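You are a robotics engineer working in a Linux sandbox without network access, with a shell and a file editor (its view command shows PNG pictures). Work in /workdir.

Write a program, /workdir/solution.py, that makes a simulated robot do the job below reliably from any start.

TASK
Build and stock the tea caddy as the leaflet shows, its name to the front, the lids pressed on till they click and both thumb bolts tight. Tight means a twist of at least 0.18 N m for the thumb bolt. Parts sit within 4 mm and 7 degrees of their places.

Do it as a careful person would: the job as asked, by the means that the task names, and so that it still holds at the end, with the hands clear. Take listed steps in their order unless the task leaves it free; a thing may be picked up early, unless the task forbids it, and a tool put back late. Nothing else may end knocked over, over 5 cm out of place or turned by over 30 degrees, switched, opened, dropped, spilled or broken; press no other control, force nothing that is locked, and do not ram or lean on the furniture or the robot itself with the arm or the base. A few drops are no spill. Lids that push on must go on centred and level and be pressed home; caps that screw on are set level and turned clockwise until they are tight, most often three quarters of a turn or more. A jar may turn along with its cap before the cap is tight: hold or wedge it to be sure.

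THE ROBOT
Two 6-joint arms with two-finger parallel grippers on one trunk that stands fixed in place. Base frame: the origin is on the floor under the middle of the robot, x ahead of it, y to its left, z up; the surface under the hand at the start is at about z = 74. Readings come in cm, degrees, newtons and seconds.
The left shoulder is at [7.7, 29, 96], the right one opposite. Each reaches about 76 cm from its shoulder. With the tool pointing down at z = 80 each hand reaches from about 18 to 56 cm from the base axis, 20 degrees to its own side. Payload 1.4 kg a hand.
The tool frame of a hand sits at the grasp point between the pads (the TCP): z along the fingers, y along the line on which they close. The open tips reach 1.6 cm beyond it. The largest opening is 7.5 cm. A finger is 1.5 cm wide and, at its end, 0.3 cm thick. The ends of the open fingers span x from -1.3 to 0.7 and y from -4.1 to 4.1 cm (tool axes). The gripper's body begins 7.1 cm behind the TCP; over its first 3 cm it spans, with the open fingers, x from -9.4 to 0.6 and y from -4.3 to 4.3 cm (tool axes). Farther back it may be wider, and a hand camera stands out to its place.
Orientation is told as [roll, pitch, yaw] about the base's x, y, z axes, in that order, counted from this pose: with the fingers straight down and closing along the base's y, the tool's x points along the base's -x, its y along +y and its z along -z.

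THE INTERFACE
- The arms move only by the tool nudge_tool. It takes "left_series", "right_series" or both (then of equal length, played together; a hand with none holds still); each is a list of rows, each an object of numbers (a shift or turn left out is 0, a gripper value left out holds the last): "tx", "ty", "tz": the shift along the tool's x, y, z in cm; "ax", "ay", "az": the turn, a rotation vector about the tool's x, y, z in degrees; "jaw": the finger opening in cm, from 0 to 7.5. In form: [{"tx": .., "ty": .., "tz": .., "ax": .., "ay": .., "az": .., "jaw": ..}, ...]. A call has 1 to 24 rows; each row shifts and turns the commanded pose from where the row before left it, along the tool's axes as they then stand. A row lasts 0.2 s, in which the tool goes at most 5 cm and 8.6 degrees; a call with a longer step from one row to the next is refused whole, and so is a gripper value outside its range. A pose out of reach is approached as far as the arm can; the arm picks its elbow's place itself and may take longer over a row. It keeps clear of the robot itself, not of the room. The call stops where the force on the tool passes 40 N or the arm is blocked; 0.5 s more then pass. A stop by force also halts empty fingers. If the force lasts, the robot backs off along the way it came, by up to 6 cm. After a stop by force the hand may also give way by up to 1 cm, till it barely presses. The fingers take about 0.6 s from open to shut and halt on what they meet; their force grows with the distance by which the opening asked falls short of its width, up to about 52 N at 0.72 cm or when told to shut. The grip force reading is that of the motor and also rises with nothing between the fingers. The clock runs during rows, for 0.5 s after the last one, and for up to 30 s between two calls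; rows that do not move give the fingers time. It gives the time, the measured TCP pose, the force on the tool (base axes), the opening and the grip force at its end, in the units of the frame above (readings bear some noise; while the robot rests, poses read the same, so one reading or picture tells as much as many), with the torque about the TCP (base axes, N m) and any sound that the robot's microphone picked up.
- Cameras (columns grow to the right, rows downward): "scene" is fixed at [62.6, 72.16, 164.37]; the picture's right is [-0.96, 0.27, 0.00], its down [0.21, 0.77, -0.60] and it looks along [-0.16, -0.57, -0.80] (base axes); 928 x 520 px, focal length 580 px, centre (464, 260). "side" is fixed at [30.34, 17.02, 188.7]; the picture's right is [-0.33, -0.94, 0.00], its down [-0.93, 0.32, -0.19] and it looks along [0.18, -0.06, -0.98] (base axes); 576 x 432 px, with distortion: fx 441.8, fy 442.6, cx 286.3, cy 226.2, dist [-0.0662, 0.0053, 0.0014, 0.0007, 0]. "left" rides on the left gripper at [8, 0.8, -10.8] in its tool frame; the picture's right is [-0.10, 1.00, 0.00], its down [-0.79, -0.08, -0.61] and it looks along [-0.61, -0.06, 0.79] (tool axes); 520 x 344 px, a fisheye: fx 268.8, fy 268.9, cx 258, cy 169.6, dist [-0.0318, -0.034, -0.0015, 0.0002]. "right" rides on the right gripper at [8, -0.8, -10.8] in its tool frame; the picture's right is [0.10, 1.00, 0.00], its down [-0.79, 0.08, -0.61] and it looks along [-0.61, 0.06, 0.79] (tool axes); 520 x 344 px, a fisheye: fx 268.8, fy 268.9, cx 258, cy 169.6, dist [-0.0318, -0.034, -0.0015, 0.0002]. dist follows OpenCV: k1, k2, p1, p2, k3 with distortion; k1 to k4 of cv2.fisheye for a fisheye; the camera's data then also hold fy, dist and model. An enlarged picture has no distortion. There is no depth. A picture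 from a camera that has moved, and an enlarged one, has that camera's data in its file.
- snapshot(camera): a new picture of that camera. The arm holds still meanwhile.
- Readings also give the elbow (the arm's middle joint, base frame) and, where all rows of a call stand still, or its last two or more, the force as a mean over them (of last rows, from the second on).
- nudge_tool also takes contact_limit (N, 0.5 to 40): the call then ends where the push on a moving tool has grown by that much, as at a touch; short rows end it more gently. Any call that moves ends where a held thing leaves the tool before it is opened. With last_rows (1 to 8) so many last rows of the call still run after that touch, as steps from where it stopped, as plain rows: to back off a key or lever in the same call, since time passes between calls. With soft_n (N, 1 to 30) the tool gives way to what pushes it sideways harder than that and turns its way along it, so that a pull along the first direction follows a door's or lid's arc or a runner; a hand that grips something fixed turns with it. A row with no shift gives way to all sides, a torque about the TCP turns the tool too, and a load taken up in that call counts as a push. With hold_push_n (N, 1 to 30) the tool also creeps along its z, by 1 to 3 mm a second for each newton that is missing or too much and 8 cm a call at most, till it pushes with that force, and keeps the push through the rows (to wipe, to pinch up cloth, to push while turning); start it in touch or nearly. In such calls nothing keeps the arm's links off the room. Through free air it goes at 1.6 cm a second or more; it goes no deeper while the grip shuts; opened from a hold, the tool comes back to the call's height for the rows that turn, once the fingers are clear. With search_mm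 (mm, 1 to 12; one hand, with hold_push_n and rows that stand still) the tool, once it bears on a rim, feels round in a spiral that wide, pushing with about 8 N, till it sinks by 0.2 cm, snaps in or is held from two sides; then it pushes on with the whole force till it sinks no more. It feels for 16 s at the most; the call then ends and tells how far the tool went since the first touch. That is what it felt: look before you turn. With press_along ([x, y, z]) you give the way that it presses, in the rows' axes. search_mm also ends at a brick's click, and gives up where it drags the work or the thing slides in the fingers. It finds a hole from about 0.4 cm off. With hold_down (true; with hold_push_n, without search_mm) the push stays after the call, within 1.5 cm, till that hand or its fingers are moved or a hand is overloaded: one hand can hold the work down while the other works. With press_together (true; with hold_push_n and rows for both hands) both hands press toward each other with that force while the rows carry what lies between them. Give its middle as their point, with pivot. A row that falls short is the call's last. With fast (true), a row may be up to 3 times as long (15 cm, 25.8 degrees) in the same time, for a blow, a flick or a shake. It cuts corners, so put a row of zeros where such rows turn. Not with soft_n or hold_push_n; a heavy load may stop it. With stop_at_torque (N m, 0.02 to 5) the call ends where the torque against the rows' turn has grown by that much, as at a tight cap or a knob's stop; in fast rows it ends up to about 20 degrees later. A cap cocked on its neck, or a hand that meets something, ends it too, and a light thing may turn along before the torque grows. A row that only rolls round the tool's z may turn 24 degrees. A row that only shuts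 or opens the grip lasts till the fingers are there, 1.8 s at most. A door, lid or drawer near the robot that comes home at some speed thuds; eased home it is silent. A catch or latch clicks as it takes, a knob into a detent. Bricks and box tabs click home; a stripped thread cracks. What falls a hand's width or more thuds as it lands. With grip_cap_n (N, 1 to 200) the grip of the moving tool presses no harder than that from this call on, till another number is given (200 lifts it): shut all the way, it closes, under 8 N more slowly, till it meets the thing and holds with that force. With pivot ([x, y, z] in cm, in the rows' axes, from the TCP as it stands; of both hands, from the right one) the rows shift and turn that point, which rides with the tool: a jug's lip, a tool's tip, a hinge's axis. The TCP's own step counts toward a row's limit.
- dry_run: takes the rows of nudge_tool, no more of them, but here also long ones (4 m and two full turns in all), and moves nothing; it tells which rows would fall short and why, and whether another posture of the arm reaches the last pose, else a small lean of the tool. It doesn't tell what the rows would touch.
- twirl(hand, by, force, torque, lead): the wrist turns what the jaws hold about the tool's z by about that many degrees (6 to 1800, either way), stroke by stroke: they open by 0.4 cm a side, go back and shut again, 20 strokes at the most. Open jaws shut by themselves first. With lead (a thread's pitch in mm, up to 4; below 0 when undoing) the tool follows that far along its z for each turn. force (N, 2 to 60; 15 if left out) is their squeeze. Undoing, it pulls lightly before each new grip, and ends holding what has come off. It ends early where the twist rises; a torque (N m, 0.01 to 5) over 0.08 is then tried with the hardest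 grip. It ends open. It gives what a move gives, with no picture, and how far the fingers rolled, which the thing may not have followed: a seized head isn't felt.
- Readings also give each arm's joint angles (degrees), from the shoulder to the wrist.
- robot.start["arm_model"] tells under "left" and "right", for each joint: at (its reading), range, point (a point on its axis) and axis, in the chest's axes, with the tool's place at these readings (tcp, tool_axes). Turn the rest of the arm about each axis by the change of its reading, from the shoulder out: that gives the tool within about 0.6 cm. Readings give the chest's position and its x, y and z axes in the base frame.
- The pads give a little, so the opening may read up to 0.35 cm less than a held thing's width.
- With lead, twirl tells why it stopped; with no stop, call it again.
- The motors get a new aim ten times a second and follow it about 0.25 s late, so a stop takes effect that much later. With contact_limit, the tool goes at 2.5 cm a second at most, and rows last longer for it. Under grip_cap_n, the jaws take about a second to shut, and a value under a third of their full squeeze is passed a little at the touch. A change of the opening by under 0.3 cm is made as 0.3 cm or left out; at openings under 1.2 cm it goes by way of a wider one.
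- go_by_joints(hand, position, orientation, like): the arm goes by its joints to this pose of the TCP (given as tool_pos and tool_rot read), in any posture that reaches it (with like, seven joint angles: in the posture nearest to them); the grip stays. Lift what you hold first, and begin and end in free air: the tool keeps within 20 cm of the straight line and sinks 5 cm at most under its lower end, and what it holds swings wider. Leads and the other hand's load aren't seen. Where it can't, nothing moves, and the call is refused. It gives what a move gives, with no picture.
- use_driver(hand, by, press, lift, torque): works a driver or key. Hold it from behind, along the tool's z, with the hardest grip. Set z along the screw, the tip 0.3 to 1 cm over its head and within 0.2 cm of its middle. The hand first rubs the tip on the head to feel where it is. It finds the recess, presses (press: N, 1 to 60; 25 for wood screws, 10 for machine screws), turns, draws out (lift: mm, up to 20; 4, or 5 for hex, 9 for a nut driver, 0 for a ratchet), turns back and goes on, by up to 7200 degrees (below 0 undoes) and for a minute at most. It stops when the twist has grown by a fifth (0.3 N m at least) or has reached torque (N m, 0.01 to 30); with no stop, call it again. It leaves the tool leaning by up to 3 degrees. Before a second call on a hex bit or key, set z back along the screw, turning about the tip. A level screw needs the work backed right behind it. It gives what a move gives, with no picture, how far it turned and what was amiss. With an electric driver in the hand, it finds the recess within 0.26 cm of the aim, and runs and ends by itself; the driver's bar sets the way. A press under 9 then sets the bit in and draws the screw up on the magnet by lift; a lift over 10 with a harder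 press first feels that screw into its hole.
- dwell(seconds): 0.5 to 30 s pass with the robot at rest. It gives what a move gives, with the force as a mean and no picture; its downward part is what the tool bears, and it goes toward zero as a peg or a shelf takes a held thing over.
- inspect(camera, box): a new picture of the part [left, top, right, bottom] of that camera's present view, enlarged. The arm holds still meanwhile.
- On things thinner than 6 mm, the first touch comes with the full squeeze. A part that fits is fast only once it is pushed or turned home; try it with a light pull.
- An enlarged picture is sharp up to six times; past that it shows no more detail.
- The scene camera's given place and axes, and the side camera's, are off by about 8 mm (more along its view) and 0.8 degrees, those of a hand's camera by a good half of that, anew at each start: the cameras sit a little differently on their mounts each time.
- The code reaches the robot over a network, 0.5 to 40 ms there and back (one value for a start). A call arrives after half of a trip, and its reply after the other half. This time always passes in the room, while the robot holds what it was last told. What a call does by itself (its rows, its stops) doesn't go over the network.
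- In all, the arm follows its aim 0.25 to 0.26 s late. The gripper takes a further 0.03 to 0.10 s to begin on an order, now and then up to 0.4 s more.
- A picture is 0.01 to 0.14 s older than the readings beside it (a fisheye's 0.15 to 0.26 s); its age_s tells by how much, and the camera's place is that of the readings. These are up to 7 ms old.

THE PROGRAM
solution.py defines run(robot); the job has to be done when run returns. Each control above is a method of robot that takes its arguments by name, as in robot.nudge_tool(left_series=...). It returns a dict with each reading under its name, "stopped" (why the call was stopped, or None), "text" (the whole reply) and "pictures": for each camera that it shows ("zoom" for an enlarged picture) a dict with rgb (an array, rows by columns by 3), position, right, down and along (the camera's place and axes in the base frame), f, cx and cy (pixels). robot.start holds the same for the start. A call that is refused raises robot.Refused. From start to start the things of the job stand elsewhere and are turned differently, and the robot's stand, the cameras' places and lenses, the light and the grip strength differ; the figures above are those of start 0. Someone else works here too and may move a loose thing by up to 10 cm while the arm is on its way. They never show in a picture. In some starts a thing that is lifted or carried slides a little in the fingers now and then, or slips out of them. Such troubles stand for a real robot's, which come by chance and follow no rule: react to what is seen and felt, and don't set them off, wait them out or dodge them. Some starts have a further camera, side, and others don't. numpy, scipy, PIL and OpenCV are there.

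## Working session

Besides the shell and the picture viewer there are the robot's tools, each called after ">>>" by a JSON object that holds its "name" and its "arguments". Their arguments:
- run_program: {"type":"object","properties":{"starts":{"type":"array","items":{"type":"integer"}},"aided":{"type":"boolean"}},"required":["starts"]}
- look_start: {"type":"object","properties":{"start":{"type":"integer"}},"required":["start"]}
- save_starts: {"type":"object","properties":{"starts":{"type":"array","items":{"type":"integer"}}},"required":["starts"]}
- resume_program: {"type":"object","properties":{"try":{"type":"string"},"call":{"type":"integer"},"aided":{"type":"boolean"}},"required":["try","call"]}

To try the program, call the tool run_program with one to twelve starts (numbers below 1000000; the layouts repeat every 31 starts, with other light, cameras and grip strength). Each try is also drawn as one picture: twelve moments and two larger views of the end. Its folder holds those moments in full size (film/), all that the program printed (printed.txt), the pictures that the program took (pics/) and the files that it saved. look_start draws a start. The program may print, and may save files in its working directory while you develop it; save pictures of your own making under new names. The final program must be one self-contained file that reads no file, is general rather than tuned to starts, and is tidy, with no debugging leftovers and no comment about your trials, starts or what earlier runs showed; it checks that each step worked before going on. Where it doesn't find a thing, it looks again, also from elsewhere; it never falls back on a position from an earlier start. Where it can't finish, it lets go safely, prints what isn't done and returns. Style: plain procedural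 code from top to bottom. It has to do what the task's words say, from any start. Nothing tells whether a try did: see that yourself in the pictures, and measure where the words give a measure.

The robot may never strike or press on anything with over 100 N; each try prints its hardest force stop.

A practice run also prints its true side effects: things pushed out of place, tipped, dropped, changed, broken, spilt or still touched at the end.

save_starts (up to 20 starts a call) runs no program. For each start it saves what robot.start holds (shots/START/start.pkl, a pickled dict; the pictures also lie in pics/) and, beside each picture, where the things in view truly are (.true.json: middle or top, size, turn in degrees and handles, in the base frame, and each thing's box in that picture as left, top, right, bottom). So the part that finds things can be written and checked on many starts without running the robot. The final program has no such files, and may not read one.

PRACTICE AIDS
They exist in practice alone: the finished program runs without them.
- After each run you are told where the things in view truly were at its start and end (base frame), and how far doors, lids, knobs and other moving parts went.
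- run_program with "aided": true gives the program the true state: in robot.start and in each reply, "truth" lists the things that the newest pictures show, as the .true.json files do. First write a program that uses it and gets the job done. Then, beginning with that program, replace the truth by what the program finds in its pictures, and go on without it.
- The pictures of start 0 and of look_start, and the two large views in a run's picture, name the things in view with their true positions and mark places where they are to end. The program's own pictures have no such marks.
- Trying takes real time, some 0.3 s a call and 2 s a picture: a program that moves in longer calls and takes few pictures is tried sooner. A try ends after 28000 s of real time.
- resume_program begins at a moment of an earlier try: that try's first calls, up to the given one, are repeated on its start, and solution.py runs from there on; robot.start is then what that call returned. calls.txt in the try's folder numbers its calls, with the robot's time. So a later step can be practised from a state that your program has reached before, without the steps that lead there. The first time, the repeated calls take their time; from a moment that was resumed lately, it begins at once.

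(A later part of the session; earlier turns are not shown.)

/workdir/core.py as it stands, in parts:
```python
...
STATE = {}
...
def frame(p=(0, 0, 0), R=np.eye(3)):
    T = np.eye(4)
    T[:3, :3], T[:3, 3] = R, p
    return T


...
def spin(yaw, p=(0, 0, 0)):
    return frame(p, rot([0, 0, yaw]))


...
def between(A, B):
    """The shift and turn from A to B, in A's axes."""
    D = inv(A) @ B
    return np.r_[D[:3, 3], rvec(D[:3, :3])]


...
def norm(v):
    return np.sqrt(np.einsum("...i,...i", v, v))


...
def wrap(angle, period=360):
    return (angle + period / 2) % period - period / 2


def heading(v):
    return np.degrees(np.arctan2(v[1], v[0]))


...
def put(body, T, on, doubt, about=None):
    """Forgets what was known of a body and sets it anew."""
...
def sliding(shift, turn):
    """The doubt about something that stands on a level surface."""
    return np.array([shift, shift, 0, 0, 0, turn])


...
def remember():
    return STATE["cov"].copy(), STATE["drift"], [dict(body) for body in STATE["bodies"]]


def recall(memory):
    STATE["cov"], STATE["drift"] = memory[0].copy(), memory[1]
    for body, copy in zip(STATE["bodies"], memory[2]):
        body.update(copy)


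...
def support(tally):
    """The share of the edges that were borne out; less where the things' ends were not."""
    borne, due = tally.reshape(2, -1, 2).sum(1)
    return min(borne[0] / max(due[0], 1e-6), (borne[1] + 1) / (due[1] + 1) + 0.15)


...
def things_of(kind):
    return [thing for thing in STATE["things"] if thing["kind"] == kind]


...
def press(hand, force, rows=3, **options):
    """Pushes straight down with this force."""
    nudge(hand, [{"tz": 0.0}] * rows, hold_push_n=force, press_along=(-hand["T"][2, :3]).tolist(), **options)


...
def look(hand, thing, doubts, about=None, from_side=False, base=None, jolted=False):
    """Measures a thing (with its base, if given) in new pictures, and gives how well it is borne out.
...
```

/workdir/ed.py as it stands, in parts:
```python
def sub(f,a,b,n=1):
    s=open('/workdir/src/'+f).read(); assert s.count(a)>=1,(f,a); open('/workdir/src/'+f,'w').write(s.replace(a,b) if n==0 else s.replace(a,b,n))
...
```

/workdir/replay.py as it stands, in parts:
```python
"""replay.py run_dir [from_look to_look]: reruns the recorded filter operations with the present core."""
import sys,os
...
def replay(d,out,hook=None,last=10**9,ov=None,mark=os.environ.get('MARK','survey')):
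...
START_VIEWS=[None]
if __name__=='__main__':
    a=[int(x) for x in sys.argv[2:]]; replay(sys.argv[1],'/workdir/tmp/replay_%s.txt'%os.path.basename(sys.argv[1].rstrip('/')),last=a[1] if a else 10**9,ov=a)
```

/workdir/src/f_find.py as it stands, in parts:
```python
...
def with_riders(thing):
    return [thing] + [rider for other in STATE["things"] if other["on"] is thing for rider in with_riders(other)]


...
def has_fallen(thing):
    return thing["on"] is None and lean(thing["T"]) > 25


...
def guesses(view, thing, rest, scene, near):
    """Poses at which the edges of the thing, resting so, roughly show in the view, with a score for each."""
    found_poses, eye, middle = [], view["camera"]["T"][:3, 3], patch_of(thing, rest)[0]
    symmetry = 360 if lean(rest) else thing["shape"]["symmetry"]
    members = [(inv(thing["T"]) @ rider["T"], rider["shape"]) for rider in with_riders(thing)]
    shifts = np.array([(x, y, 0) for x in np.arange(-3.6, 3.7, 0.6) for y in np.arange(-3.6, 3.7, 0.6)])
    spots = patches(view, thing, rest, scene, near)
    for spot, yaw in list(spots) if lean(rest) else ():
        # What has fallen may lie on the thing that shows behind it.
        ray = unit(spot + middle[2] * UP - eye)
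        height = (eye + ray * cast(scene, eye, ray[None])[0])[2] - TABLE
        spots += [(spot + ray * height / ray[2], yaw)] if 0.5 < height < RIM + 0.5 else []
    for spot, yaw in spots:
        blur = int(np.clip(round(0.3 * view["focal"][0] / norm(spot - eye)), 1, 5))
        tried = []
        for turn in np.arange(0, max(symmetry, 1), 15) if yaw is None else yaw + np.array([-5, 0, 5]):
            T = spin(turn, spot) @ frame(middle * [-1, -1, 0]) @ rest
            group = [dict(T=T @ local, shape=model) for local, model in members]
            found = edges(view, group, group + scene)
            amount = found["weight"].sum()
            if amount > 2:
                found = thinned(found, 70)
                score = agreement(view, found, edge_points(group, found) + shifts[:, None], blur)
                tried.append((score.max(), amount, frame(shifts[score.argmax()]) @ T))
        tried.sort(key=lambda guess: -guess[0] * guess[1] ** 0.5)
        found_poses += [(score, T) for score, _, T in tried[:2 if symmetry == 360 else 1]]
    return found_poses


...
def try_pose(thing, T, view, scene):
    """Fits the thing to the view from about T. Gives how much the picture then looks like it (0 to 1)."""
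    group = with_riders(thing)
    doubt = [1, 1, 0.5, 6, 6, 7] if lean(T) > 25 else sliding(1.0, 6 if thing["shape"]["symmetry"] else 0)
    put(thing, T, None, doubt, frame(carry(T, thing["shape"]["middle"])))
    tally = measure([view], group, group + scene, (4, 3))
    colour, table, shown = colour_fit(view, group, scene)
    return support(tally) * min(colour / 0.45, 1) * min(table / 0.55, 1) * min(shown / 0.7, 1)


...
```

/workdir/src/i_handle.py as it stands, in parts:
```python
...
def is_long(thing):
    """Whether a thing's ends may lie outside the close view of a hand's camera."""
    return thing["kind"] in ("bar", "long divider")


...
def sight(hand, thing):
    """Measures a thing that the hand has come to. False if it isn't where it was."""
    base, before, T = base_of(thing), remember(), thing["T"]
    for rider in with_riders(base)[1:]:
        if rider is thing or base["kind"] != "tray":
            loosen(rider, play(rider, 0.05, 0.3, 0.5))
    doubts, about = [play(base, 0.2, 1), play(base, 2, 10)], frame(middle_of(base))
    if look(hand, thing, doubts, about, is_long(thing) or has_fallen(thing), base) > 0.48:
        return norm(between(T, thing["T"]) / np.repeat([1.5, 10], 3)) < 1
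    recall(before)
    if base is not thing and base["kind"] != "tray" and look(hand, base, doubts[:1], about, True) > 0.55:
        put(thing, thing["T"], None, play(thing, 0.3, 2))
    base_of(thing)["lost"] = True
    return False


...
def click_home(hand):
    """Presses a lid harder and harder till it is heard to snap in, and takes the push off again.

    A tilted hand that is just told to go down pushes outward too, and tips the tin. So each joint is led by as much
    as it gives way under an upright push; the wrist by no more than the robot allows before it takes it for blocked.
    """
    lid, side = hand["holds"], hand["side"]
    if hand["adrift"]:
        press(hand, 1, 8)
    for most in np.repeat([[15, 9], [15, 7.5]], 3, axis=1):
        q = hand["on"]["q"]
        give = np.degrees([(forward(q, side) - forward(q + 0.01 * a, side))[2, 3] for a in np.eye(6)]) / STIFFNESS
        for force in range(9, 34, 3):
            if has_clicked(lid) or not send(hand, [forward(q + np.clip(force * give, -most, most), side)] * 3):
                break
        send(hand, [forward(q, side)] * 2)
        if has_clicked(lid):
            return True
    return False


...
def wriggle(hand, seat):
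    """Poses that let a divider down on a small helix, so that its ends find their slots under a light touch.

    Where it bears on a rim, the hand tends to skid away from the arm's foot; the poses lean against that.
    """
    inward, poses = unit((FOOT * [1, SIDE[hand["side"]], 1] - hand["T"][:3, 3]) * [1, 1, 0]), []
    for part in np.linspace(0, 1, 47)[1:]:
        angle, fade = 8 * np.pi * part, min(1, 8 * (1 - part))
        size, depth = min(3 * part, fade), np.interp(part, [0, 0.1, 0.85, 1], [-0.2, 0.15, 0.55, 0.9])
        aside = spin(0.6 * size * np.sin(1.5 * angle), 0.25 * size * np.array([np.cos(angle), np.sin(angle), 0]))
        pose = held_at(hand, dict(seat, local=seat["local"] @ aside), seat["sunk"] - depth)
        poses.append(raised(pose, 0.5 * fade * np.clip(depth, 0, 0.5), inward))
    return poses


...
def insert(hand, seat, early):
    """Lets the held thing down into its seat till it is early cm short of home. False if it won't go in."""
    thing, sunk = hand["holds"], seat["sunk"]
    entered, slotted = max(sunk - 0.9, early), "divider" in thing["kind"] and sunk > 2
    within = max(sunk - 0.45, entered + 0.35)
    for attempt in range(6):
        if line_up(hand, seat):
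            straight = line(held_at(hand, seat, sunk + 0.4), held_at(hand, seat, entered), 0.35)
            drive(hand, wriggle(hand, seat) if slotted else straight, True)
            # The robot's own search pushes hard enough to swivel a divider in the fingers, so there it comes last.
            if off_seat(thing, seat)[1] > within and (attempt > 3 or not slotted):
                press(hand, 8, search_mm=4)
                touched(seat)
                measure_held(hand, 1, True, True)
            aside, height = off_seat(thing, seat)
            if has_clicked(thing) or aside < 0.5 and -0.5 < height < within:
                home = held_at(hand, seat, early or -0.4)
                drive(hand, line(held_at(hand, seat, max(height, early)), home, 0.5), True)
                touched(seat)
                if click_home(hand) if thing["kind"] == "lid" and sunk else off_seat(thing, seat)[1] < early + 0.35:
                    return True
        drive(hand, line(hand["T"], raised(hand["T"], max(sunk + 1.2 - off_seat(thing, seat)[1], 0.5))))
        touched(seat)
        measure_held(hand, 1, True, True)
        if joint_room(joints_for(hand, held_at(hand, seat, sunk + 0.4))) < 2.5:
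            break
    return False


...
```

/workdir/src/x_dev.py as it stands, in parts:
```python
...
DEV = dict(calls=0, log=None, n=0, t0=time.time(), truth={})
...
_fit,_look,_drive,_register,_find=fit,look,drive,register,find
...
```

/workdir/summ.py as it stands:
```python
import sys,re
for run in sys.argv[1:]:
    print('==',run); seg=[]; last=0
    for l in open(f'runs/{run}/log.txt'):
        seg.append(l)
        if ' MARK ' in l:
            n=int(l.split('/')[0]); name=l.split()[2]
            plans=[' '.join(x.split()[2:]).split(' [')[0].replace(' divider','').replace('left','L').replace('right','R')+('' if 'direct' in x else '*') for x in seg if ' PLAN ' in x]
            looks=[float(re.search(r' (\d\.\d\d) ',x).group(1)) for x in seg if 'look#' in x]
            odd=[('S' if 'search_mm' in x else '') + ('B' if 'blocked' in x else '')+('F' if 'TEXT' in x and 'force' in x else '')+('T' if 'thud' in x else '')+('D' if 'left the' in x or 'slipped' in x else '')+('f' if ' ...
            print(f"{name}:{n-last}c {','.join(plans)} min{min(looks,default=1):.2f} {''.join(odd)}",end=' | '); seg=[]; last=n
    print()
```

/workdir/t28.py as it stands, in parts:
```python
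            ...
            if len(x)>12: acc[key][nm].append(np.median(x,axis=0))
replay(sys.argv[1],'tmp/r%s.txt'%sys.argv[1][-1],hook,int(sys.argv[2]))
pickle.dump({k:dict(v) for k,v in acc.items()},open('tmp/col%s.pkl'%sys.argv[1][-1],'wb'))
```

```bash
cd /workdir; cat > tmp/p.py <<'EOF'
from ed import *
f='f_find.py'
sub(f,'''            T = spin(turn, spot) @ frame(middle * [-1, -1, 0]) @ rest
''','''            if thing["known"] and symmetry:
                turn = heading(thing["T"][:, 0]) + wrap(turn - heading(thing["T"][:, 0]), symmetry)
            T = spin(turn, spot) @ frame(middle * [-1, -1, 0]) @ rest
''')
sub(f,'''    return support(tally) * min(colour / 0.45, 1) * min(table / 0.55, 1) * min(shown / 0.7, 1)
''','''    # Many parts close together show their edges less well, and are not mistaken for anything else.
    allowance = 1 + 0.025 * max(len(group) - 5, 0)
    return allowance * support(tally) * min(colour / 0.45, 1) * min(table / 0.55, 1) * min(shown / 0.7, 1)
''')
sub(f,'Gives how much the picture then looks like it (0 to 1).','Gives how much the picture then looks like it (up to about 1).')
f='i_handle.py'
sub(f,'''    if look(hand, thing, doubts, about, is_long(thing) or has_fallen(thing), base) > 0.48:
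        return norm(between(T, thing["T"]) / np.repeat([1.5, 10], 3)) < 1
    recall(before)
''','''    for from_side in (True,) if is_long(thing) or has_fallen(thing) else (False, True):
        if look(hand, thing, doubts, about, from_side, base) > 0.48:
            return norm(between(T, thing["T"]) / np.repeat([1.5, 10], 3)) < 1
        recall(before)
''')
sub(f,'''    if hand["adrift"]:
        press(hand, 1, 8)
    for most''','''    for most''')
sub(f,'''                press(hand, 8, search_mm=4)
''','''                press(hand, 8, search_mm=4)
                press(hand, 1, 8)
''')
sub(f,'''"divider" in thing["kind"] and sunk > 2''','''"divider" in thing["kind"] and sunk > 0''')
sub(f,'''seat["sunk"] - depth)''','''max(seat["sunk"] - depth, 0))''')
EOF
PYTHONPATH=. python3 tmp/p.py; sed -n '/^def sight/,/^def lies/p' src/i_handle.py; ./build.sh e2.py
cat > t45.py <<'EOF'
import sys
exec(open('replay.py').read().split("if __name__")[0])
rng=np.random.default_rng(1)
def hook(op,a,r):
    if op['name']=='search' and len(a[0])>=1:
        tray=things_of('tray')[0]; before=remember(); T=tray['T']; a0=rng.uniform(0,6.28); flags=[t['lost'] for t in STATE['things']]
        put(tray,frame((7*np.cos(a0),7*np.sin(a0),0))@T@spin(rng.uniform(-20,20)),None,sliding(.1,.3)); t=time.time()
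        ok=_find(tray,a[0]); print(DEV['calls'],len(with_riders(tray)),[[n for n,c in STATE['cameras'].items() if c is v['camera']][0] for v in a[0]],ok,between(T,tray['T'])[[0,1,5]],'%.0fs'%(time.time()-t),flush=True); recall(before)
replay(sys.argv[1],'tmp/r%s.txt'%sys.argv[2],hook,last=int(sys.argv[3]),mark=sys.argv[2])
EOF
(OMP_NUM_THREADS=1 timeout 500 python3 t45.py runs/034_start10 17 171 > tmp/o1.txt 2>&1 & OMP_NUM_THREADS=1 timeout 500 python3 t45.py runs/034_start11 2 110 > tmp/o2.txt 2>&1; wait); cut -c1-150 tmp/o1.txt tmp/o2.txt
```

```text
def sight(hand, thing):
    """Measures a thing that the hand has come to. False if it isn't where it was."""
    base, before, T = base_of(thing), remember(), thing["T"]
    for rider in with_riders(base)[1:]:
        if rider is thing or base["kind"] != "tray":
            loosen(rider, play(rider, 0.05, 0.3, 0.5))
    doubts, about = [play(base, 0.2, 1), play(base, 2, 10)], frame(middle_of(base))
    for from_side in (True,) if is_long(thing) or has_fallen(thing) else (False, True):
        if look(hand, thing, doubts, about, from_side, base) > 0.48:
            return norm(between(T, thing["T"]) / np.repeat([1.5, 10], 3)) < 1
        recall(before)
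    if base is not thing and base["kind"] != "tray" and look(hand, base, doubts[:1], about, True) > 0.55:
        put(thing, thing["T"], None, play(thing, 0.3, 2))
    base_of(thing)["lost"] = True
    return False


def lies_as_believed(hand, thing):
758 19 ['left'] True [ 0.01 -0.    0.04] 1s
792 20 ['right'] True [-0.06  0.15 -0.28] 1s
Traceback (most recent call last):
  File "/workdir/t45.py", line 9, in <module>
    replay(sys.argv[1],'tmp/r%s.txt'%sys.argv[2],hook,last=int(sys.argv[3]),mark=sys.argv[2])
    ~~~~~~^^^^^^^^^^^^^^^^^^^^^^^^^^^^^^^^^^^^^^^^^^^^^^^^^^^^^^^^^^^^^^^^^^^^^^^^^^^^^^^^^^^
  File "<string>", line 49, in replay
  File "<string>", line 114, in g
  File "<string>", line 1623, in sight
  File "<string>", line 114, in g
  File "<string>", line 90, in look
  File "<string>", line 1567, in look
  File "<string>", line 114, in g
  File "<string>", line 780, in take_view
  File "<string>", line 114, in g
  File "<string>", line 711, in call
  File "<string>", line 16, in f
KeyError: ('snapshot', 'left')
162 4 ['scene', 'right', 'left', 'side'] True [-0.17  0.05 -0.02] 3s
191 5 ['right'] True [-0.03  0.05  0.02] 1s
216 6 ['left'] True [-0.01  0.01 -0.07] 1s
276 8 ['right'] True [-0.06 -0.    0.03] 1s
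```

>>> {"name": "run_program", "arguments": {"starts": [5,8,12,13], "aided": true}}

```text
start 5: the program ran to its end; ended at 1498 s after 1026 calls; force stops 0; side effects: none; picture: runs/039_start5/film.png
truly, at the start (base frame, cm): tea caddy middle [44.1, 2.8, 76.0], turned -95.0 degrees; long divider middle [29.3, 5.4, 75.8], turned -86.0 degrees; short divider middle [50.1, -18.8, 75.8], turned -78.0 degrees; short divider middle [50.9, -22.9, 75.8], turned -78.0 degrees; short divider middle [51.8, -27.0, 75.8], turned -78.0 degrees; sugar carton middle [38.7, -42.8, 76.3], turned -36.0 degrees; coffee carton middle [25.0, -36.0, 76.3], turned -139.0 degrees; creamer carton middle [37.1, -33.9, 76.3], turned 174.0 degrees; cocoa carton middle [24.4, -22.2, 76.3], turned -154.0 degrees; black tea tin middle [43.0, 24.7, 77.7], turned -18.0 degrees; green tea tin middle [41.2, 36.0, 77.7], turned 72.0 degrees; camomile tin middle [60.7, 29.0, 77.7], turned 53.0 degrees; spoon beaker middle [48.9, 44.4, 77.7], turned 177.0 degrees; handle post middle [54.7, -34.4, 79.2], turned -96.0 degrees; handle post middle [54.2, -40.0, 79.2], turned -96.0 degrees; handle bar middle [22.7, 3.7, 75.0], turned -89.0 degrees
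truly, at the end (base frame, cm): tea caddy middle [44.1, 2.8, 76.0], turned -95.0 degrees; long divider middle [44.1, 2.8, 76.6], turned -95.0 degrees; short divider middle [44.6, 8.5, 76.6], turned -95.0 degrees; short divider middle [44.1, 2.8, 76.6], turned -95.0 degrees; short divider middle [43.6, -3.0, 76.6], turned -95.0 degrees; sugar carton middle [41.9, 11.8, 77.5], turned 85.0 degrees; coffee carton middle [41.4, 6.0, 77.5], turned -95.0 degrees; creamer carton middle [40.9, 0.1, 77.5], turned -96.0 degrees; cocoa carton middle [40.3, -5.6, 77.5], turned -96.0 degrees; black tea tin middle [47.6, 11.1, 78.9], turned -20.0 degrees; green tea tin middle [47.3, 5.2, 78.9], turned 71.0 degrees; camomile tin middle [46.7, -0.5, 78.9], turned 5.0 degrees; spoon beaker middle [46.2, -6.1, 78.9], turned 98.0 degrees; handle post middle [45.4, 16.9, 81.6], turned -5.0 degrees; handle post middle [42.7, -11.3, 81.6], turned -95.0 degrees; handle bar middle [44.1, 2.8, 86.8], turned -96.0 degrees
Bolt tight: 0.43 N m.
Bolt tight: 0.46 N m.
The tea caddy is built and stocked.

start 8: the program ran to its end; ended at 1054 s after 771 calls; force stops 0; side effects: none; picture: runs/039_start8/film.png
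truly, at the start (base frame, cm): tea caddy middle [52.3, 4.5, 76.0], turned -90.0 degrees; long divider middle [40.5, 1.7, 75.8], turned -96.0 degrees; short divider middle [57.8, -16.6, 75.8], turned -92.0 degrees; short divider middle [57.6, -20.8, 75.8], turned -92.0 degrees; short divider middle [57.4, -25.0, 75.8], turned -92.0 degrees; sugar carton middle [48.2, -37.7, 76.3], turned -103.0 degrees; coffee carton middle [57.2, -47.3, 76.3], turned 30.0 degrees; creamer carton middle [33.7, -21.8, 76.3], turned -102.0 degrees; cocoa carton middle [42.1, -19.4, 76.3], turned -23.0 degrees; black tea tin middle [41.5, 45.7, 77.7], turned 63.0 degrees; green tea tin middle [68.5, 40.0, 77.7], turned -113.0 degrees; camomile tin middle [51.1, 46.5, 77.7], turned -104.0 degrees; spoon beaker middle [64.7, 22.0, 77.7], turned -66.0 degrees; handle post middle [56.6, -31.7, 79.2], turned -86.0 degrees; handle post middle [57.0, -37.3, 79.2], turned -86.0 degrees; handle bar middle [33.4, 3.0, 75.0], turned -87.0 degrees
truly, at the end (base frame, cm): tea caddy middle [52.3, 4.5, 76.0], turned -90.0 degrees; long divider middle [52.3, 4.5, 76.6], turned -90.0 degrees; short divider middle [52.3, -1.4, 76.6], turned -90.0 degrees; short divider middle [52.3, 10.3, 76.6], turned -90.0 degrees; short divider middle [52.3, 4.5, 76.6], turned -90.0 degrees; sugar carton middle [49.5, 13.1, 77.5], turned -90.0 degrees; coffee carton middle [49.4, 7.3, 77.5], turned 90.0 degrees; creamer carton middle [49.5, 1.5, 77.5], turned -90.0 degrees; cocoa carton middle [49.5, -4.2, 77.5], turned 90.0 degrees; black tea tin middle [55.2, 13.2, 78.9], turned 19.0 degrees; green tea tin middle [55.1, 7.5, 78.9], turned 156.0 degrees; camomile tin middle [55.2, 1.7, 78.9], turned 169.0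 degrees; spoon beaker middle [55.2, -4.4, 78.9], turned -126.0 degrees; handle post middle [56.6, -31.7, 79.2], turned -86.0 degrees; handle post middle [57.0, -37.3, 79.2], turned -86.0 degrees; handle bar middle [33.4, 3.0, 75.0], turned -87.0 degrees
Not done: lid in place, post in place, post in place, bar in place, bolt in place, bolt in place, bolt tight, bolt tight.

start 12: the program ran to its end; ended at 1365 s after 974 calls; force stops 0; side effects: none; picture: runs/039_start12/film.png
truly, at the start (base frame, cm): tea caddy middle [43.3, 6.0, 76.0], turned -89.0 degrees; long divider middle [29.3, -1.9, 75.8], turned -90.0 degrees; short divider middle [49.0, -15.6, 75.8], turned -86.0 degrees; short divider middle [49.3, -19.7, 75.8], turned -86.0 degrees; short divider middle [49.6, -23.9, 75.8], turned -86.0 degrees; sugar carton middle [72.0, -28.0, 76.3], turned 73.0 degrees; coffee carton middle [35.8, -31.5, 76.3], turned -3.0 degrees; creamer carton middle [33.2, -40.0, 76.3], turned 156.0 degrees; cocoa carton middle [32.3, -22.6, 76.3], turned -39.0 degrees; black tea tin middle [55.5, 10.0, 77.7], turned 97.0 degrees; green tea tin middle [25.1, 41.6, 77.7], turned 87.0 degrees; camomile tin middle [53.4, 29.3, 77.7], turned -167.0 degrees; spoon beaker middle [65.8, 37.8, 77.7], turned -29.0 degrees; handle post middle [45.7, -33.6, 79.2], turned -109.0 degrees; handle post middle [43.9, -38.9, 79.2], turned -109.0 degrees; handle bar middle [22.3, 2.4, 75.0], turned -84.0 degrees
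truly, at the end (base frame, cm): tea caddy middle [43.3, 6.0, 76.0], turned -89.0 degrees; long divider middle [43.3, 6.0, 76.6], turned -89.0 degrees; short divider middle [43.4, 0.2, 76.6], turned -89.0 degrees; short divider middle [43.4, 6.0, 76.6], turned -89.0 degrees; short divider middle [43.2, 11.8, 76.6], turned -89.0 degrees; sugar carton middle [40.4, 14.7, 77.5], turned 91.0 degrees; coffee carton middle [40.3, 8.8, 77.5], turned 91.0 degrees; creamer carton middle [40.3, 3.0, 77.5], turned -89.0 degrees; cocoa carton middle [40.4, -2.8, 77.5], turned 0.0 degrees; black tea tin middle [46.2, 14.8, 78.9], turned 97.0 degrees; green tea tin middle [46.2, 8.9, 78.9], turned -3.0 degrees; camomile tin middle [46.3, 3.2, 78.9], turned 133.0 degrees; spoon beaker middle [46.4, -2.8, 78.9], turned -104.0 degrees; handle post middle [43.2, 20.2, 81.6], turned 1.0 degrees; handle post middle [43.5, -8.2, 81.6], turned -89.0 degrees; handle bar middle [43.3, 6.0, 86.8], turned -89.0 degrees
Bolt tight: 0.42 N m.
Bolt tight: 0.37 N m.
The tea caddy is built and stocked.

start 13: the program ran to its end; ended at 1766 s after 1262 calls; force stops 0; side effects: none; picture: runs/039_start13/film.png
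truly, at the start (base frame, cm): tea caddy middle [54.5, 14.0, 76.0], turned -86.0 degrees; long divider middle [41.1, 15.2, 75.8], turned -93.0 degrees; short divider middle [57.4, -9.1, 75.8], turned -88.0 degrees; short divider middle [57.5, -13.3, 75.8], turned -88.0 degrees; short divider middle [57.7, -17.4, 75.8], turned -88.0 degrees; sugar carton middle [32.6, -0.5, 76.3], turned -81.0 degrees; coffee carton middle [59.9, -41.0, 76.3], turned -70.0 degrees; creamer carton middle [34.3, -27.8, 76.3], turned -31.0 degrees; cocoa carton middle [38.6, -9.7, 76.3], turned -53.0 degrees; black tea tin middle [70.7, 31.5, 77.7], turned 147.0 degrees; green tea tin middle [33.7, 53.1, 77.7], turned 92.0 degrees; camomile tin middle [60.7, 39.5, 77.7], turned 170.0 degrees; spoon beaker middle [73.2, 47.8, 77.7], turned -18.0 degrees; handle post middle [49.9, -24.8, 79.2], turned -121.0 degrees; handle post middle [47.0, -29.6, 79.2], turned -121.0 degrees; handle bar middle [32.4, 20.2, 75.0], turned -91.0 degrees
truly, at the end (base frame, cm): tea caddy middle [53.5, 14.1, 76.0], turned -90.0 degrees; long divider middle [53.5, 14.1, 76.6], turned -90.0 degrees; short divider middle [53.6, 19.9, 76.6], turned -90.0 degrees; short divider middle [53.5, 8.3, 76.6], turned -90.0 degrees; short divider middle [53.5, 14.1, 76.6], turned -90.0 degrees; sugar carton middle [50.7, 22.8, 77.5], turned 0.0 degrees; coffee carton middle [50.7, 17.0, 77.5], turned -90.0 degrees; creamer carton middle [50.7, 11.2, 77.5], turned 0.0 degrees; cocoa carton middle [50.5, 5.5, 77.5], turned -90.0 degrees; black tea tin middle [56.5, 22.7, 78.9], turned 133.0 degrees; green tea tin middle [56.4, 17.1, 78.9], turned 1.0 degrees; camomile tin middle [56.5, 11.3, 78.9], turned 94.0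 degrees; spoon beaker middle [56.2, 5.3, 78.9], turned -3.0 degrees; handle post middle [53.6, 28.3, 81.6], turned -90.0 degrees; handle post middle [53.4, -0.2, 81.6], turned -90.0 degrees; handle bar middle [53.5, 14.0, 86.8], turned -90.0 degrees
Bolt tight: 0.39 N m.
Bolt tight: 0.54 N m.
The tea caddy is built and stocked.
```

```bash
cd /workdir; python3 summ.py 039_start5 039_start8 039_start12 039_start13; grep -H TEXT runs/039_start*/log.txt | grep -v "snap\|torque\|first touch" | cut -c6-200
```

```text
== 039_start5
survey:16c  min1.00  | name:6c  min1.00  | 0:40c long 0.8 L min0.56 w | 1:28c short 1.4 R min0.59 w | 2:44c short 1.0 R min0.57 w | 3:42c short 0.9 R min0.59 w | 4:49c sugar 1.3 R min0.36 S | 5:52c coffee 2.6 R*,coffee 0.8 L min0.60 f | 6:32c creamer 0.7 R min0.56 f | 7:25c cocoa 1.2 R min0.61  | 8:27c black tea 0.4 L min0.73  | 9:98c green tea 0.6 L,green tea 1.5 L,green tea 2.1 L min0.00 DffD | 10:30c camomile 0.9 L min0.62  | 11:37c beaker 0.9 L min0.49  | 12:40c lid 0.7 L min0.56  | 13:32c lid 1.0 L min0.56  | 14:38c lid 1.5 R min0.36  | 15:36c post 1.7 R min0.70 S | 16:28c post 0.8 R min0.62  | 17:38c bar 1.4 L min0.55 f | 18:75c bolt 1.7 R min0.64  | 19:39c bolt 1.3 R min0.74  | 20:85c  min0.74 f | 21:86c  min0.67  | 
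== 039_start8
survey:16c  min1.00 f | name:6c  min1.00  | 0:56c long 1.1 L min0.62 w | 1:99c short 3.7 R*,short 1.2 L min0.62 wwww | 2:40c short 1.5 R min0.63 ffw | 3:31c short 1.3 R min0.69 w | 4:34c sugar 2.0 R min0.59  | 5:44c coffee 1.9 R min0.57  | 6:46c creamer 1.5 L,creamer 1.8 R min0.54  | 7:26c cocoa 1.2 R min0.55  | 8:43c black tea 0.7 L min0.76  | 9:32c green tea 1.4 L min0.70  | 10:36c camomile 1.1 L min0.60  | 11:45c beaker 1.3 L min0.62  | 12:34c lid 0.7 L min0.58  | 13:33c lid 0.9 L min0.57  | 14:143c lid 1.4 R min0.37 fSBSBSBSBBBB | 
== 039_start12
survey:16c  min1.00  | name:6c  min1.00  | 0:35c long 0.7 L min0.68 w | 1:46c short 1.5 R min0.52 w | 2:75c short 1.0 R min0.57 ww | 3:58c short 0.8 R,short 1.2 R min0.65 fDw | 4:36c sugar 1.8 R min0.49  | 5:45c coffee 1.1 R min0.54  | 6:34c creamer 0.8 R min0.47  | 7:23c cocoa 0.9 R min0.45  | 8:25c black tea 0.8 L min0.69  | 9:28c green tea 0.9 L min0.68  | 10:28c camomile 0.7 L min0.56  | 11:30c beaker 1.3 L min0.67 f | 12:37c lid 0.4 L min0.55  | 13:47c lid 0.6 L min0.50  | 14:45c lid 1.8 R min0.41  | 15:37c post 2.2 R min0.58 S | 16:28c post 0.5 R min0.74  | 17:38c bar 1.3 L min0.44  | 18:33c bolt 2.0 R min0.68  | 19:44c bolt 1.0 R min0.77  | 20:88c  min0.78  | 21:89c  min0.71  | 
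== 039_start13
survey:16c  min1.00 ff | name:6c  min1.00  | 0:38c long 1.5 L min0.54 w | 1:112c short 4.1 R*,short 4.3 R*,short 1.1 L min0.60 www | 2:95c short 2.4 R,short 3.3 R min0.41 ww | 3:60c short 1.7 R min0.63 ww | 4:28c sugar 0.6 L min0.65  | 5:39c coffee 2.7 R*,coffee 3.0 R min0.57  | 6:65c creamer 2.4 R*,creamer 1.1 L min0.53 f | 7:47c cocoa 1.2 L min0.46 S | 8:38c black tea 1.6 L min0.77  | 9:28c green tea 1.2 L min0.76  | 10:29c camomile 1.2 L min0.55  | 11:38c beaker 2.8 L min0.60  | 12:38c lid 0.8 L min0.68 S | 13:76c lid 0.9 L min0.51 S | 14:45c lid 1.2 L min0.47  | 15:33c post 2.4 L min0.59 S | 16:26c post 1.4 R min0.55 ff | 17:44c bar 2.3 L min0.55  | 18:72c bolt 4.4 R*,bolt 1.6 L min0.30  | 19:31c bolt 1.5 R min0.79 f | 20:120c  min0.64  | 21:135c  min0.71  | 
039_start12/log.txt:190/258   TEXT nudge_tool stopped in row 4 (right hand): the held thing left the tool; the commanded pose is now the measured one
039_start5/log.txt:372/530   TEXT nudge_tool stopped in row 5 (left hand): the held thing left the tool; the commanded pose is now the measured one
039_start5/log.txt:398/558   TEXT nudge_tool stopped in row 5 (left hand): the held thing left the tool; the commanded pose is now the measured one
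039_start8/log.txt:741/1008   TEXT nudge_tool stopped in row 4 (right hand): the arm was blocked; the commanded pose is now the measured one
039_start8/log.txt:743/1011   TEXT nudge_tool stopped in row 4 (right hand): the arm was blocked; the commanded pose is now the measured one
039_start8/log.txt:757/1024   TEXT nudge_tool stopped in row 4 (right hand): the arm was blocked; the commanded pose is now the measured one
039_start8/log.txt:759/1027   TEXT nudge_tool stopped in row 4 (right hand): the arm was blocked; the commanded pose is now the measured one
```

```bash
cd /workdir; sed -n '/MARK 13 /,/MARK 14 /p' runs/039_start8/log.txt | grep -v "drive r 1 " | cut -c1-200 | head -90
```

```text
621/814 MARK 13 real 1743
621/814 PLAN lid 1.4 right [60. 40.  0.] [0.   0.   2.42] direct 0s
623/822   drive l 28  True dq [-67.09 -67.44  50.38  24.82  -4.63 -22.06] eq [ 0.07 -0.29 -0.39  0.05 -0.02 -0.13] e [ 0.05 -0.04  0.43] F [-0. -1. -1.] o 7.49
624/822   find long rack True [40.36  2.82] [40.38  2.89]
626/831   drive r 36  True dq [ 88.83  72.27 -58.28 -45.03  33.83  75.83] eq [ 0.08 -0.08 -0.18  0.11 -0.2   0.28] e [-0.12  0.08  0.16] F [-1. -4.  0.] o 4.17
627/831 look#126 lid 0.86  ri0.86/40 d [ 0.01 -0.06  0.    0.    0.   -0.  ] at [-21.28 -18.54  -0.     0.     0.    89.37] 
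628/833   drive r 6  True dq [-0.    3.41  5.15 -8.48  0.18 -0.09] eq [-0.06 -0.08 -0.    0.22  0.11 -0.03] e [ 0.05 -0.1   0.05] F [-0.  0. -0.] o 4.17
629/833 look#127 lid 0.84  ri0.84/55 d [0.07 0.04 0.   0.   0.   0.  ] at [-21.32 -18.51  -0.     0.     0.    89.4 ] 
631/836   drive r 3  True dq [ 0.04  1.87  0.33 -2.29  0.32  0.03] eq [ 0.   -0.15  0.07  0.2   0.11 -0.  ] e [ 0.   -0.08  0.08] F [-1.  1.  0.] o 4.17
633/838   drive r 3  True dq [-0.03 -1.55 -0.5   2.05 -0.02 -0.02] eq [-0.05  0.51 -0.24  0.22 -0.16 -0.02] e [-0.03 -0.13 -0.43] F [ 2.  3. -1.] o 1.65
634/838 look#128 lid 0.37 x2 ri0.37/47 d [ 0.    0.02  0.01 -0.    0.11  0.  ] at [-21.13 -18.7    0.8   -0.4    0.51  89.35] 
636/845   drive r 25  True dq [-30.51 -16.21   9.05   7.04  -0.18  -1.35] eq [-0.06 -0.2   0.7  -0.29 -0.24  0.03] e [-0.07 -0.2   0.06] F [ 0. -0.  1.] o 1.65
638/845 look#129 lid 0.49 x2 ri0.31/40 sc0.62/56 d [-0.05 -0.09  0.14 -0.54  0.35 -0.02] at [ 2.87  2.85 11.15 -0.77  0.52 60.18] 
639/845   register ['right'] False 0.96 of 3
639/845 look#130 camomile 0.84  ri0.84/435 d [ 0.    0.02  0.   -0.13 -0.06 -0.  ] at [ 2.8   2.98  1.2  -0.13 -0.06 15.  ] true [2.8 2.9 1.2] yaw -96 tilt 0
640/848   drive r 3  True dq [ 0.07  0.93  3.66 -5.39  0.22  0.13] eq [-0.02  0.29 -0.88  0.89 -0.15  0.07] e [0.02 0.02 0.07] F [0. 0. 1.] o 1.65
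642/848 look#131 lid 0.51 x2 ri0.35/39 sc0.64/49 d [ 0.    0.02  0.05 -1.59  0.7  -0.  ] at [ 2.76  3.    9.13 -1.87  1.01 59.96] 
646/852 look#132 lid 0.51 x2 ri0.36/40 sc0.74/26 d [-0.   -0.   -0.01 -0.24  0.06  0.  ] at [ 2.8   2.96  9.11 -0.09 -0.05 60.  ] 
647/854   drive r 4 T True dq [-0.05  0.76  1.35 -2.28 -0.12  0.06] eq [ 0.09 -0.35 -0.34 -0.56 -0.13  0.01] e [0.3  0.34 0.7 ] F [0. 0. 2.] o 1.65
648/854   TEXT nudge_tool the right tool went since the first touch: [0.13, 0.18, -0.11]
648/873   press 8 {'search_mm': 4} [ 0.79  0.4  -0.37] [0.7, 1.8, 8.4]
649/875   press 1 {} [-0.04 -0.13  0.06] [-0.2, -0.6, 6.6]
651/875 look#133 lid 0.57 x2 ri0.44/25 sc0.71/22 d [-0.09 -0.14 -0.07 -0.27  0.2   0.  ] at [ 1.67  4.33  8.71 10.81 -4.63 60.23] 
654/880   drive r 2  True dq [ 0.1  -0.3  -0.18 -2.14  0.01  0.21] eq [0.15 0.21 0.26 2.04 0.15 0.01] e [-0.73 -0.35 -0.98] F [2. 0. 2.] o 1.65
654/880   drive r 2  True dq [ 0.03 -0.97  1.4  -3.53 -0.18  0.27] eq [0.15 0.2  0.27 2.01 0.17 0.03] e [-0.73 -0.35 -0.98] F [2. 0. 2.] o 1.65
654/880   drive r 2  True dq [-0.01 -1.19 -0.7   1.9  -0.01 -0.01] eq [0.18 0.16 0.32 1.92 0.2  0.09] e [-0.73 -0.35 -0.98] F [2. 0. 2.] o 1.65
656/880 look#134 lid 0.76  ri0.65/29 sc0.81/21 d [ 0.   -0.01  0.02 -1.49  0.81 -0.  ] at [ 2.38  3.54  8.73  6.84 -2.74 60.52] 
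657/882   drive r 2  True dq [  0.31   2.37 -10.05  14.92   1.18   0.05] eq [-0.08  0.65  0.13 -1.47 -0.15 -0.15] e [ 0.29  0.11 -0.39] F [-3. -2.  2.] o 1.65
663/886 look#135 lid 0.61 x4 ri0.61/39 d [ 0.   -0.    0.01  0.12 -0.11 -0.  ] at [ 3.15  2.51  8.46 -1.31  0.76 59.8 ] 
670/892 look#136 lid 0.59 x4 ri0.59/37 d [ 0.01  0.01  0.    0.07 -0.05 -0.  ] at [ 3.14  2.63  8.5  -0.99  0.36 59.85] 
677/897 look#137 lid 0.50 x2 ri0.49/41 sc0.54/23 d [-0.01 -0.03 -0.   -0.02 -0.03 -0.  ] at [ 2.93  2.82  8.83 -0.19  0.02 59.84] 
678/900   drive r 3 T True dq [-0.01  0.95  0.46 -1.7  -0.18 -0.07] eq [-0.04 -0.49 -0.24 -0.2  -0.24  0.06] e [0.22 0.2  0.7 ] F [-2. -1.  2.] o 1.65
679/900   TEXT nudge_tool the right tool went since the first touch: [0.19, 0.1, 0.1] | stopped in row 3 (right hand): the arm was blocked; the commanded pose is now the measured one
679/920   press 8 {'search_mm': 4} [1.25 0.97 0.02] [0.2, -0.5, 0.4]
680/922   press 1 {} [ 0.08  0.02 -0.08] [-0.9, 0.5, 1.8]
682/922 look#138 lid 0.76  ri0.64/31 sc0.92/24 d [-0.05 -0.09  0.04 -2.7   1.54 -0.  ] at [ 1.07  4.9   8.94 11.6  -4.42 60.47] 
685/923 look#139 lid 0.73  ri0.58/32 sc0.92/24 d [-0.01 -0.03  0.   -1.1   0.61  0.01] at [ 1.17  4.78  8.96 10.16 -3.9  60.53] 
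686/926   drive r 3  True dq [ 0.13 -0.83 -7.19 18.76  1.53 -0.58] eq [ 0.08  0.26  0.2  -0.8   0.36 -0.24] e [ 0.14 -0.03 -0.18] F [ 0. -0. -1.] o 1.65
692/929 look#140 lid 0.50 x2 ri0.41/34 sc0.63/24 d [-0.01 -0.04 -0.   -0.14  0.09  0.  ] at [ 3.08  2.91  8.72 -0.72  0.3  59.92] 
699/935 look#141 lid 0.54 x2 ri0.52/39 sc0.57/26 d [ 0.   -0.01 -0.03  0.25 -0.19 -0.  ] at [ 2.87  2.93  8.97  0.23 -0.18 59.9 ] 
700/938   drive r 4 T True dq [ 0.03  1.18  0.14 -1.13 -0.05 -0.05] eq [-0.04 -0.62  0.2  -0.78  0.06  0.08] e [0.25 0.12 0.7 ] F [-1.  0.  1.] o 1.65
701/938   TEXT nudge_tool the right tool went since the first touch: [0.14, 0.22, -0.13] | stopped in row 3 (right hand): the arm was blocked; the commanded pose is now the measured one
701/956   press 8 {'search_mm': 4} [ 0.78  0.62 -0.27] [-0.7, 0.0, 1.7]
702/958   press 1 {} [-0.    0.01 -0.01] [0.0, -1.3, 2.7]
704/958 look#142 lid 0.46 x2 ri0.34/25 sc0.57/28 d [-0.12 -0.2   0.12  0.42 -0.27  0.  ] at [ 1.84  4.32  8.75 13.57 -7.27 58.29] 
706/962   drive r 2  True dq [-0.01 -1.45 -0.36  1.82 -0.01 -0.01] eq [ 0.03  0.29  0.24 -0.03  0.01  0.  ] e [-0.15 -0.08 -0.45] F [ 0. -1. -2.] o 1.65
708/962 look#143 lid 0.62 x2 ri0.52/45 sc0.78/27 d [-0.1  -0.08 -0.05 -9.95  5.43  0.02] at [ 1.93  4.04  9.26  3.13 -1.76 59.09] 
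709/964   drive r 2  True dq [-0.45 -1.74  0.56  4.69 -1.22 -0.58] eq [ 0.05 -0.2   0.14  0.13 -0.08 -0.4 ] e [-0.08 -0.01  0.08] F [ 1.  2. -0.] o 1.65
715/968 look#144 lid 0.55 x2 ri0.53/41 sc0.58/25 d [-0.   -0.04  0.04 -0.13  0.09  0.01] at [ 2.75  2.82  9.06 -0.47  0.1  60.16] 
719/970 look#145 lid 0.62 x2 ri0.63/39 sc0.61/26 d [-0.   -0.02  0.   -0.01  0.01  0.  ] at [ 2.77  2.96  9.09  0.2  -0.18 60.12] 
720/973   drive r 3 T True dq [ 0.02  1.41  0.24 -1.47  0.14  0.03] eq [ 0.02 -0.4  -0.22 -0.45  0.22 -0.06] e [0.3  0.13 0.7 ] F [-1. -1.  1.] o 1.65
721/973   TEXT nudge_tool the right tool went since the first touch: [0.3, 0.36, 0.19] | stopped in row 3 (right hand): the arm was blocked; the commanded pose is now the measured one
721/992   press 8 {'search_mm': 4} [1.03 0.7  0.05] [0.4, 0.3, 0.4]
722/994   press 1 {} [ 0.08  0.06 -0.22] [-1.1, -1.0, 2.4]
725/994 look#146 lid 0.88  ri0.92/6 sc0.83/36 si0.93/33 d [-0.05  0.    0.01 -3.93  2.34  0.  ] at [ 1.55  4.94  8.87 10.99 -5.74 57.92] 
728/998   drive r 2  True dq [ 0.03 -0.3  -0.14 -1.38 -0.02  0.03] eq [-0.   -0.02  0.02  0.81 -0.04 -0.02] e [-0.12 -0.08 -0.31] F [-0.  0. -1.] o 1.65
731/998 look#147 lid 0.86  ri0.75/29 sc0.87/35 si0.94/32 d [ 0.01 -0.   -0.04 -1.79  0.99  0.02] at [ 1.68  4.76  9.42  8.22 -4.66 58.19] 
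732/1001   drive r 3  True dq [-0.61 -4.66 -0.88 14.92 -2.2  -0.29] eq [-0.    0.12  0.48 -0.8  -0.02 -0.43] e [-0.03 -0.1  -0.13] F [-0. -1. -2.] o 1.65
738/1005 look#148 lid 0.57 x2 ri0.54/38 sc0.61/28 d [-0.03 -0.05  0.01  0.02 -0.06 -0.  ] at [ 2.74  2.98  9.07  0.19 -0.   60.17] 
739/1007   drive r 3 T True dq [ 0.05  1.5   0.27 -1.68  0.26 -0.05] eq [-0.06 -0.08  0.2  -0.39 -0.05 -0.01] e [ 0.02 -0.04  0.1 ] F [0. 0. 0.] o 1.65
740/1008   drive r 2 T True dq [ 0.07  0.7  -0.18 -0.23  0.06  0.02] eq [-0.07 -0.42 -0.22  0.15 -0.17  0.01] e [0.16 0.08 0.52] F [-4. -0.  2.] o 1.65
741/1008   TEXT nudge_tool stopped in row 4 (right hand): the arm was blocked; the commanded pose is now the measured one
741/1010   lean False e [ 0.    3.64  2.44  9.34 -0.04  0.04] dp [0.05 0.05 0.09] [0.4, 0.8, 0.5]
742/1011   lean True e [-0.03 -0.04  0.08 -0.04 -0.04  0.03] dp [0.01 0.03 0.  ] [-0.5, -0.2, 0.2]
743/1011   TEXT nudge_tool stopped in row 4 (right hand): the arm was blocked; the commanded pose is now the measured one
743/1013   lean False e [-0.02  3.66  2.12  8.53 -0.07  0.01] dp [0.04 0.09 0.15] [-0.1, 1.0, -0.8]
744/1014   lean True e [-0.08  0.06 -0.44  0.68  0.    0.07] dp [-0.09  0.05  0.01] [-0.5, -0.4, 0.2]
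745/1015   drive r 2  True dq [-0.02 -2.5  -0.32  2.83 -0.02 -0.01] eq [-0.02  0.35  0.06  1.17 -0.05  0.05] e [-0.31 -0.22 -0.8 ] F [ 1.  0. -2.] o 1.65
747/1015 look#149 lid 0.52 x2 ri0.52/39 sc0.52/26 d [-0.01 -0.02  0.01 -0.13 -0.02 -0.  ] at [ 2.97  2.71  8.95 -0.81  0.36 60.17] 
754/1021 look#150 lid 0.61 x2 ri0.58/36 sc0.64/29 d [ 0.   -0.01  0.01  0.31 -0.25 -0.01] at [ 2.86  2.92  9.02  0.22 -0.31 59.95] 
755/1023   drive r 3 T True dq [-0.01  1.6  -0.25 -1.11 -0.1   0.09] eq [-0.05 -0.17 -0.1   0.21 -0.19  0.03] e [0.03 0.02 0.16] F [0. 1. 1.] o 1.65
756/1024   drive r 2 T True dq [ 0.06  0.77  0.12 -0.82  0.2  -0.02] eq [-0.1  -0.43 -0.02 -0.21  0.17  0.  ] e [ 0.21 -0.04  0.52] F [-1. -0.  3.] o 1.65
757/1024   TEXT nudge_tool stopped in row 4 (right hand): the arm was blocked; the commanded pose is now the measured one
757/1026   lean False e [-0.03  3.63  2.36  9.53 -0.17 -0.01] dp [0.04 0.05 0.09] [-0.4, -0.7, 0.6]
758/1027   lean True e [-0.03  0.02 -0.13  0.31 -0.05  0.04] dp [-0.    0.02  0.04] [-0.6, 0.5, 0.4]
759/1027   TEXT nudge_tool stopped in row 4 (right hand): the arm was blocked; the commanded pose is now the measured one
759/1029   lean False e [0.05 3.62 2.47 7.73 0.09 0.05] dp [0.03 0.05 0.1 ] [-1.2, 0.5, 0.4]
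760/1030   lean True e [ 0.02 -0.03 -0.03  0.27  0.2   0.07] dp [0.01 0.06 0.09] [-1.0, 0.1, -0.6]
762/1032   drive r 2  True dq [-0.06 -0.38 -0.21 -1.06 -0.11 -0.03] eq [ 0.04 -0.08  0.02  0.21 -0.16 -0.07] e [-0.08  0.05 -0.01] F [-0. -0. -1.] o 1.65
762/1032   drive r 2  True dq [-0.02 -2.37 -0.3   2.69 -0.02 -0.01] eq [ 0.05 -0.06 -0.04  0.29 -0.14 -0.05] e [-0.08  0.05 -0.01] F [-0. -0. -1.] o 1.65
764/1032 look#151 lid 0.58 x2 ri0.51/34 sc0.66/31 d [-0.    0.01 -0.01 -0.02 -0.14 -0.  ] at [ 2.67  3.1   9.74  0.81 -0.85 60.16] 
764/1032 MARK 14 real 2287
```

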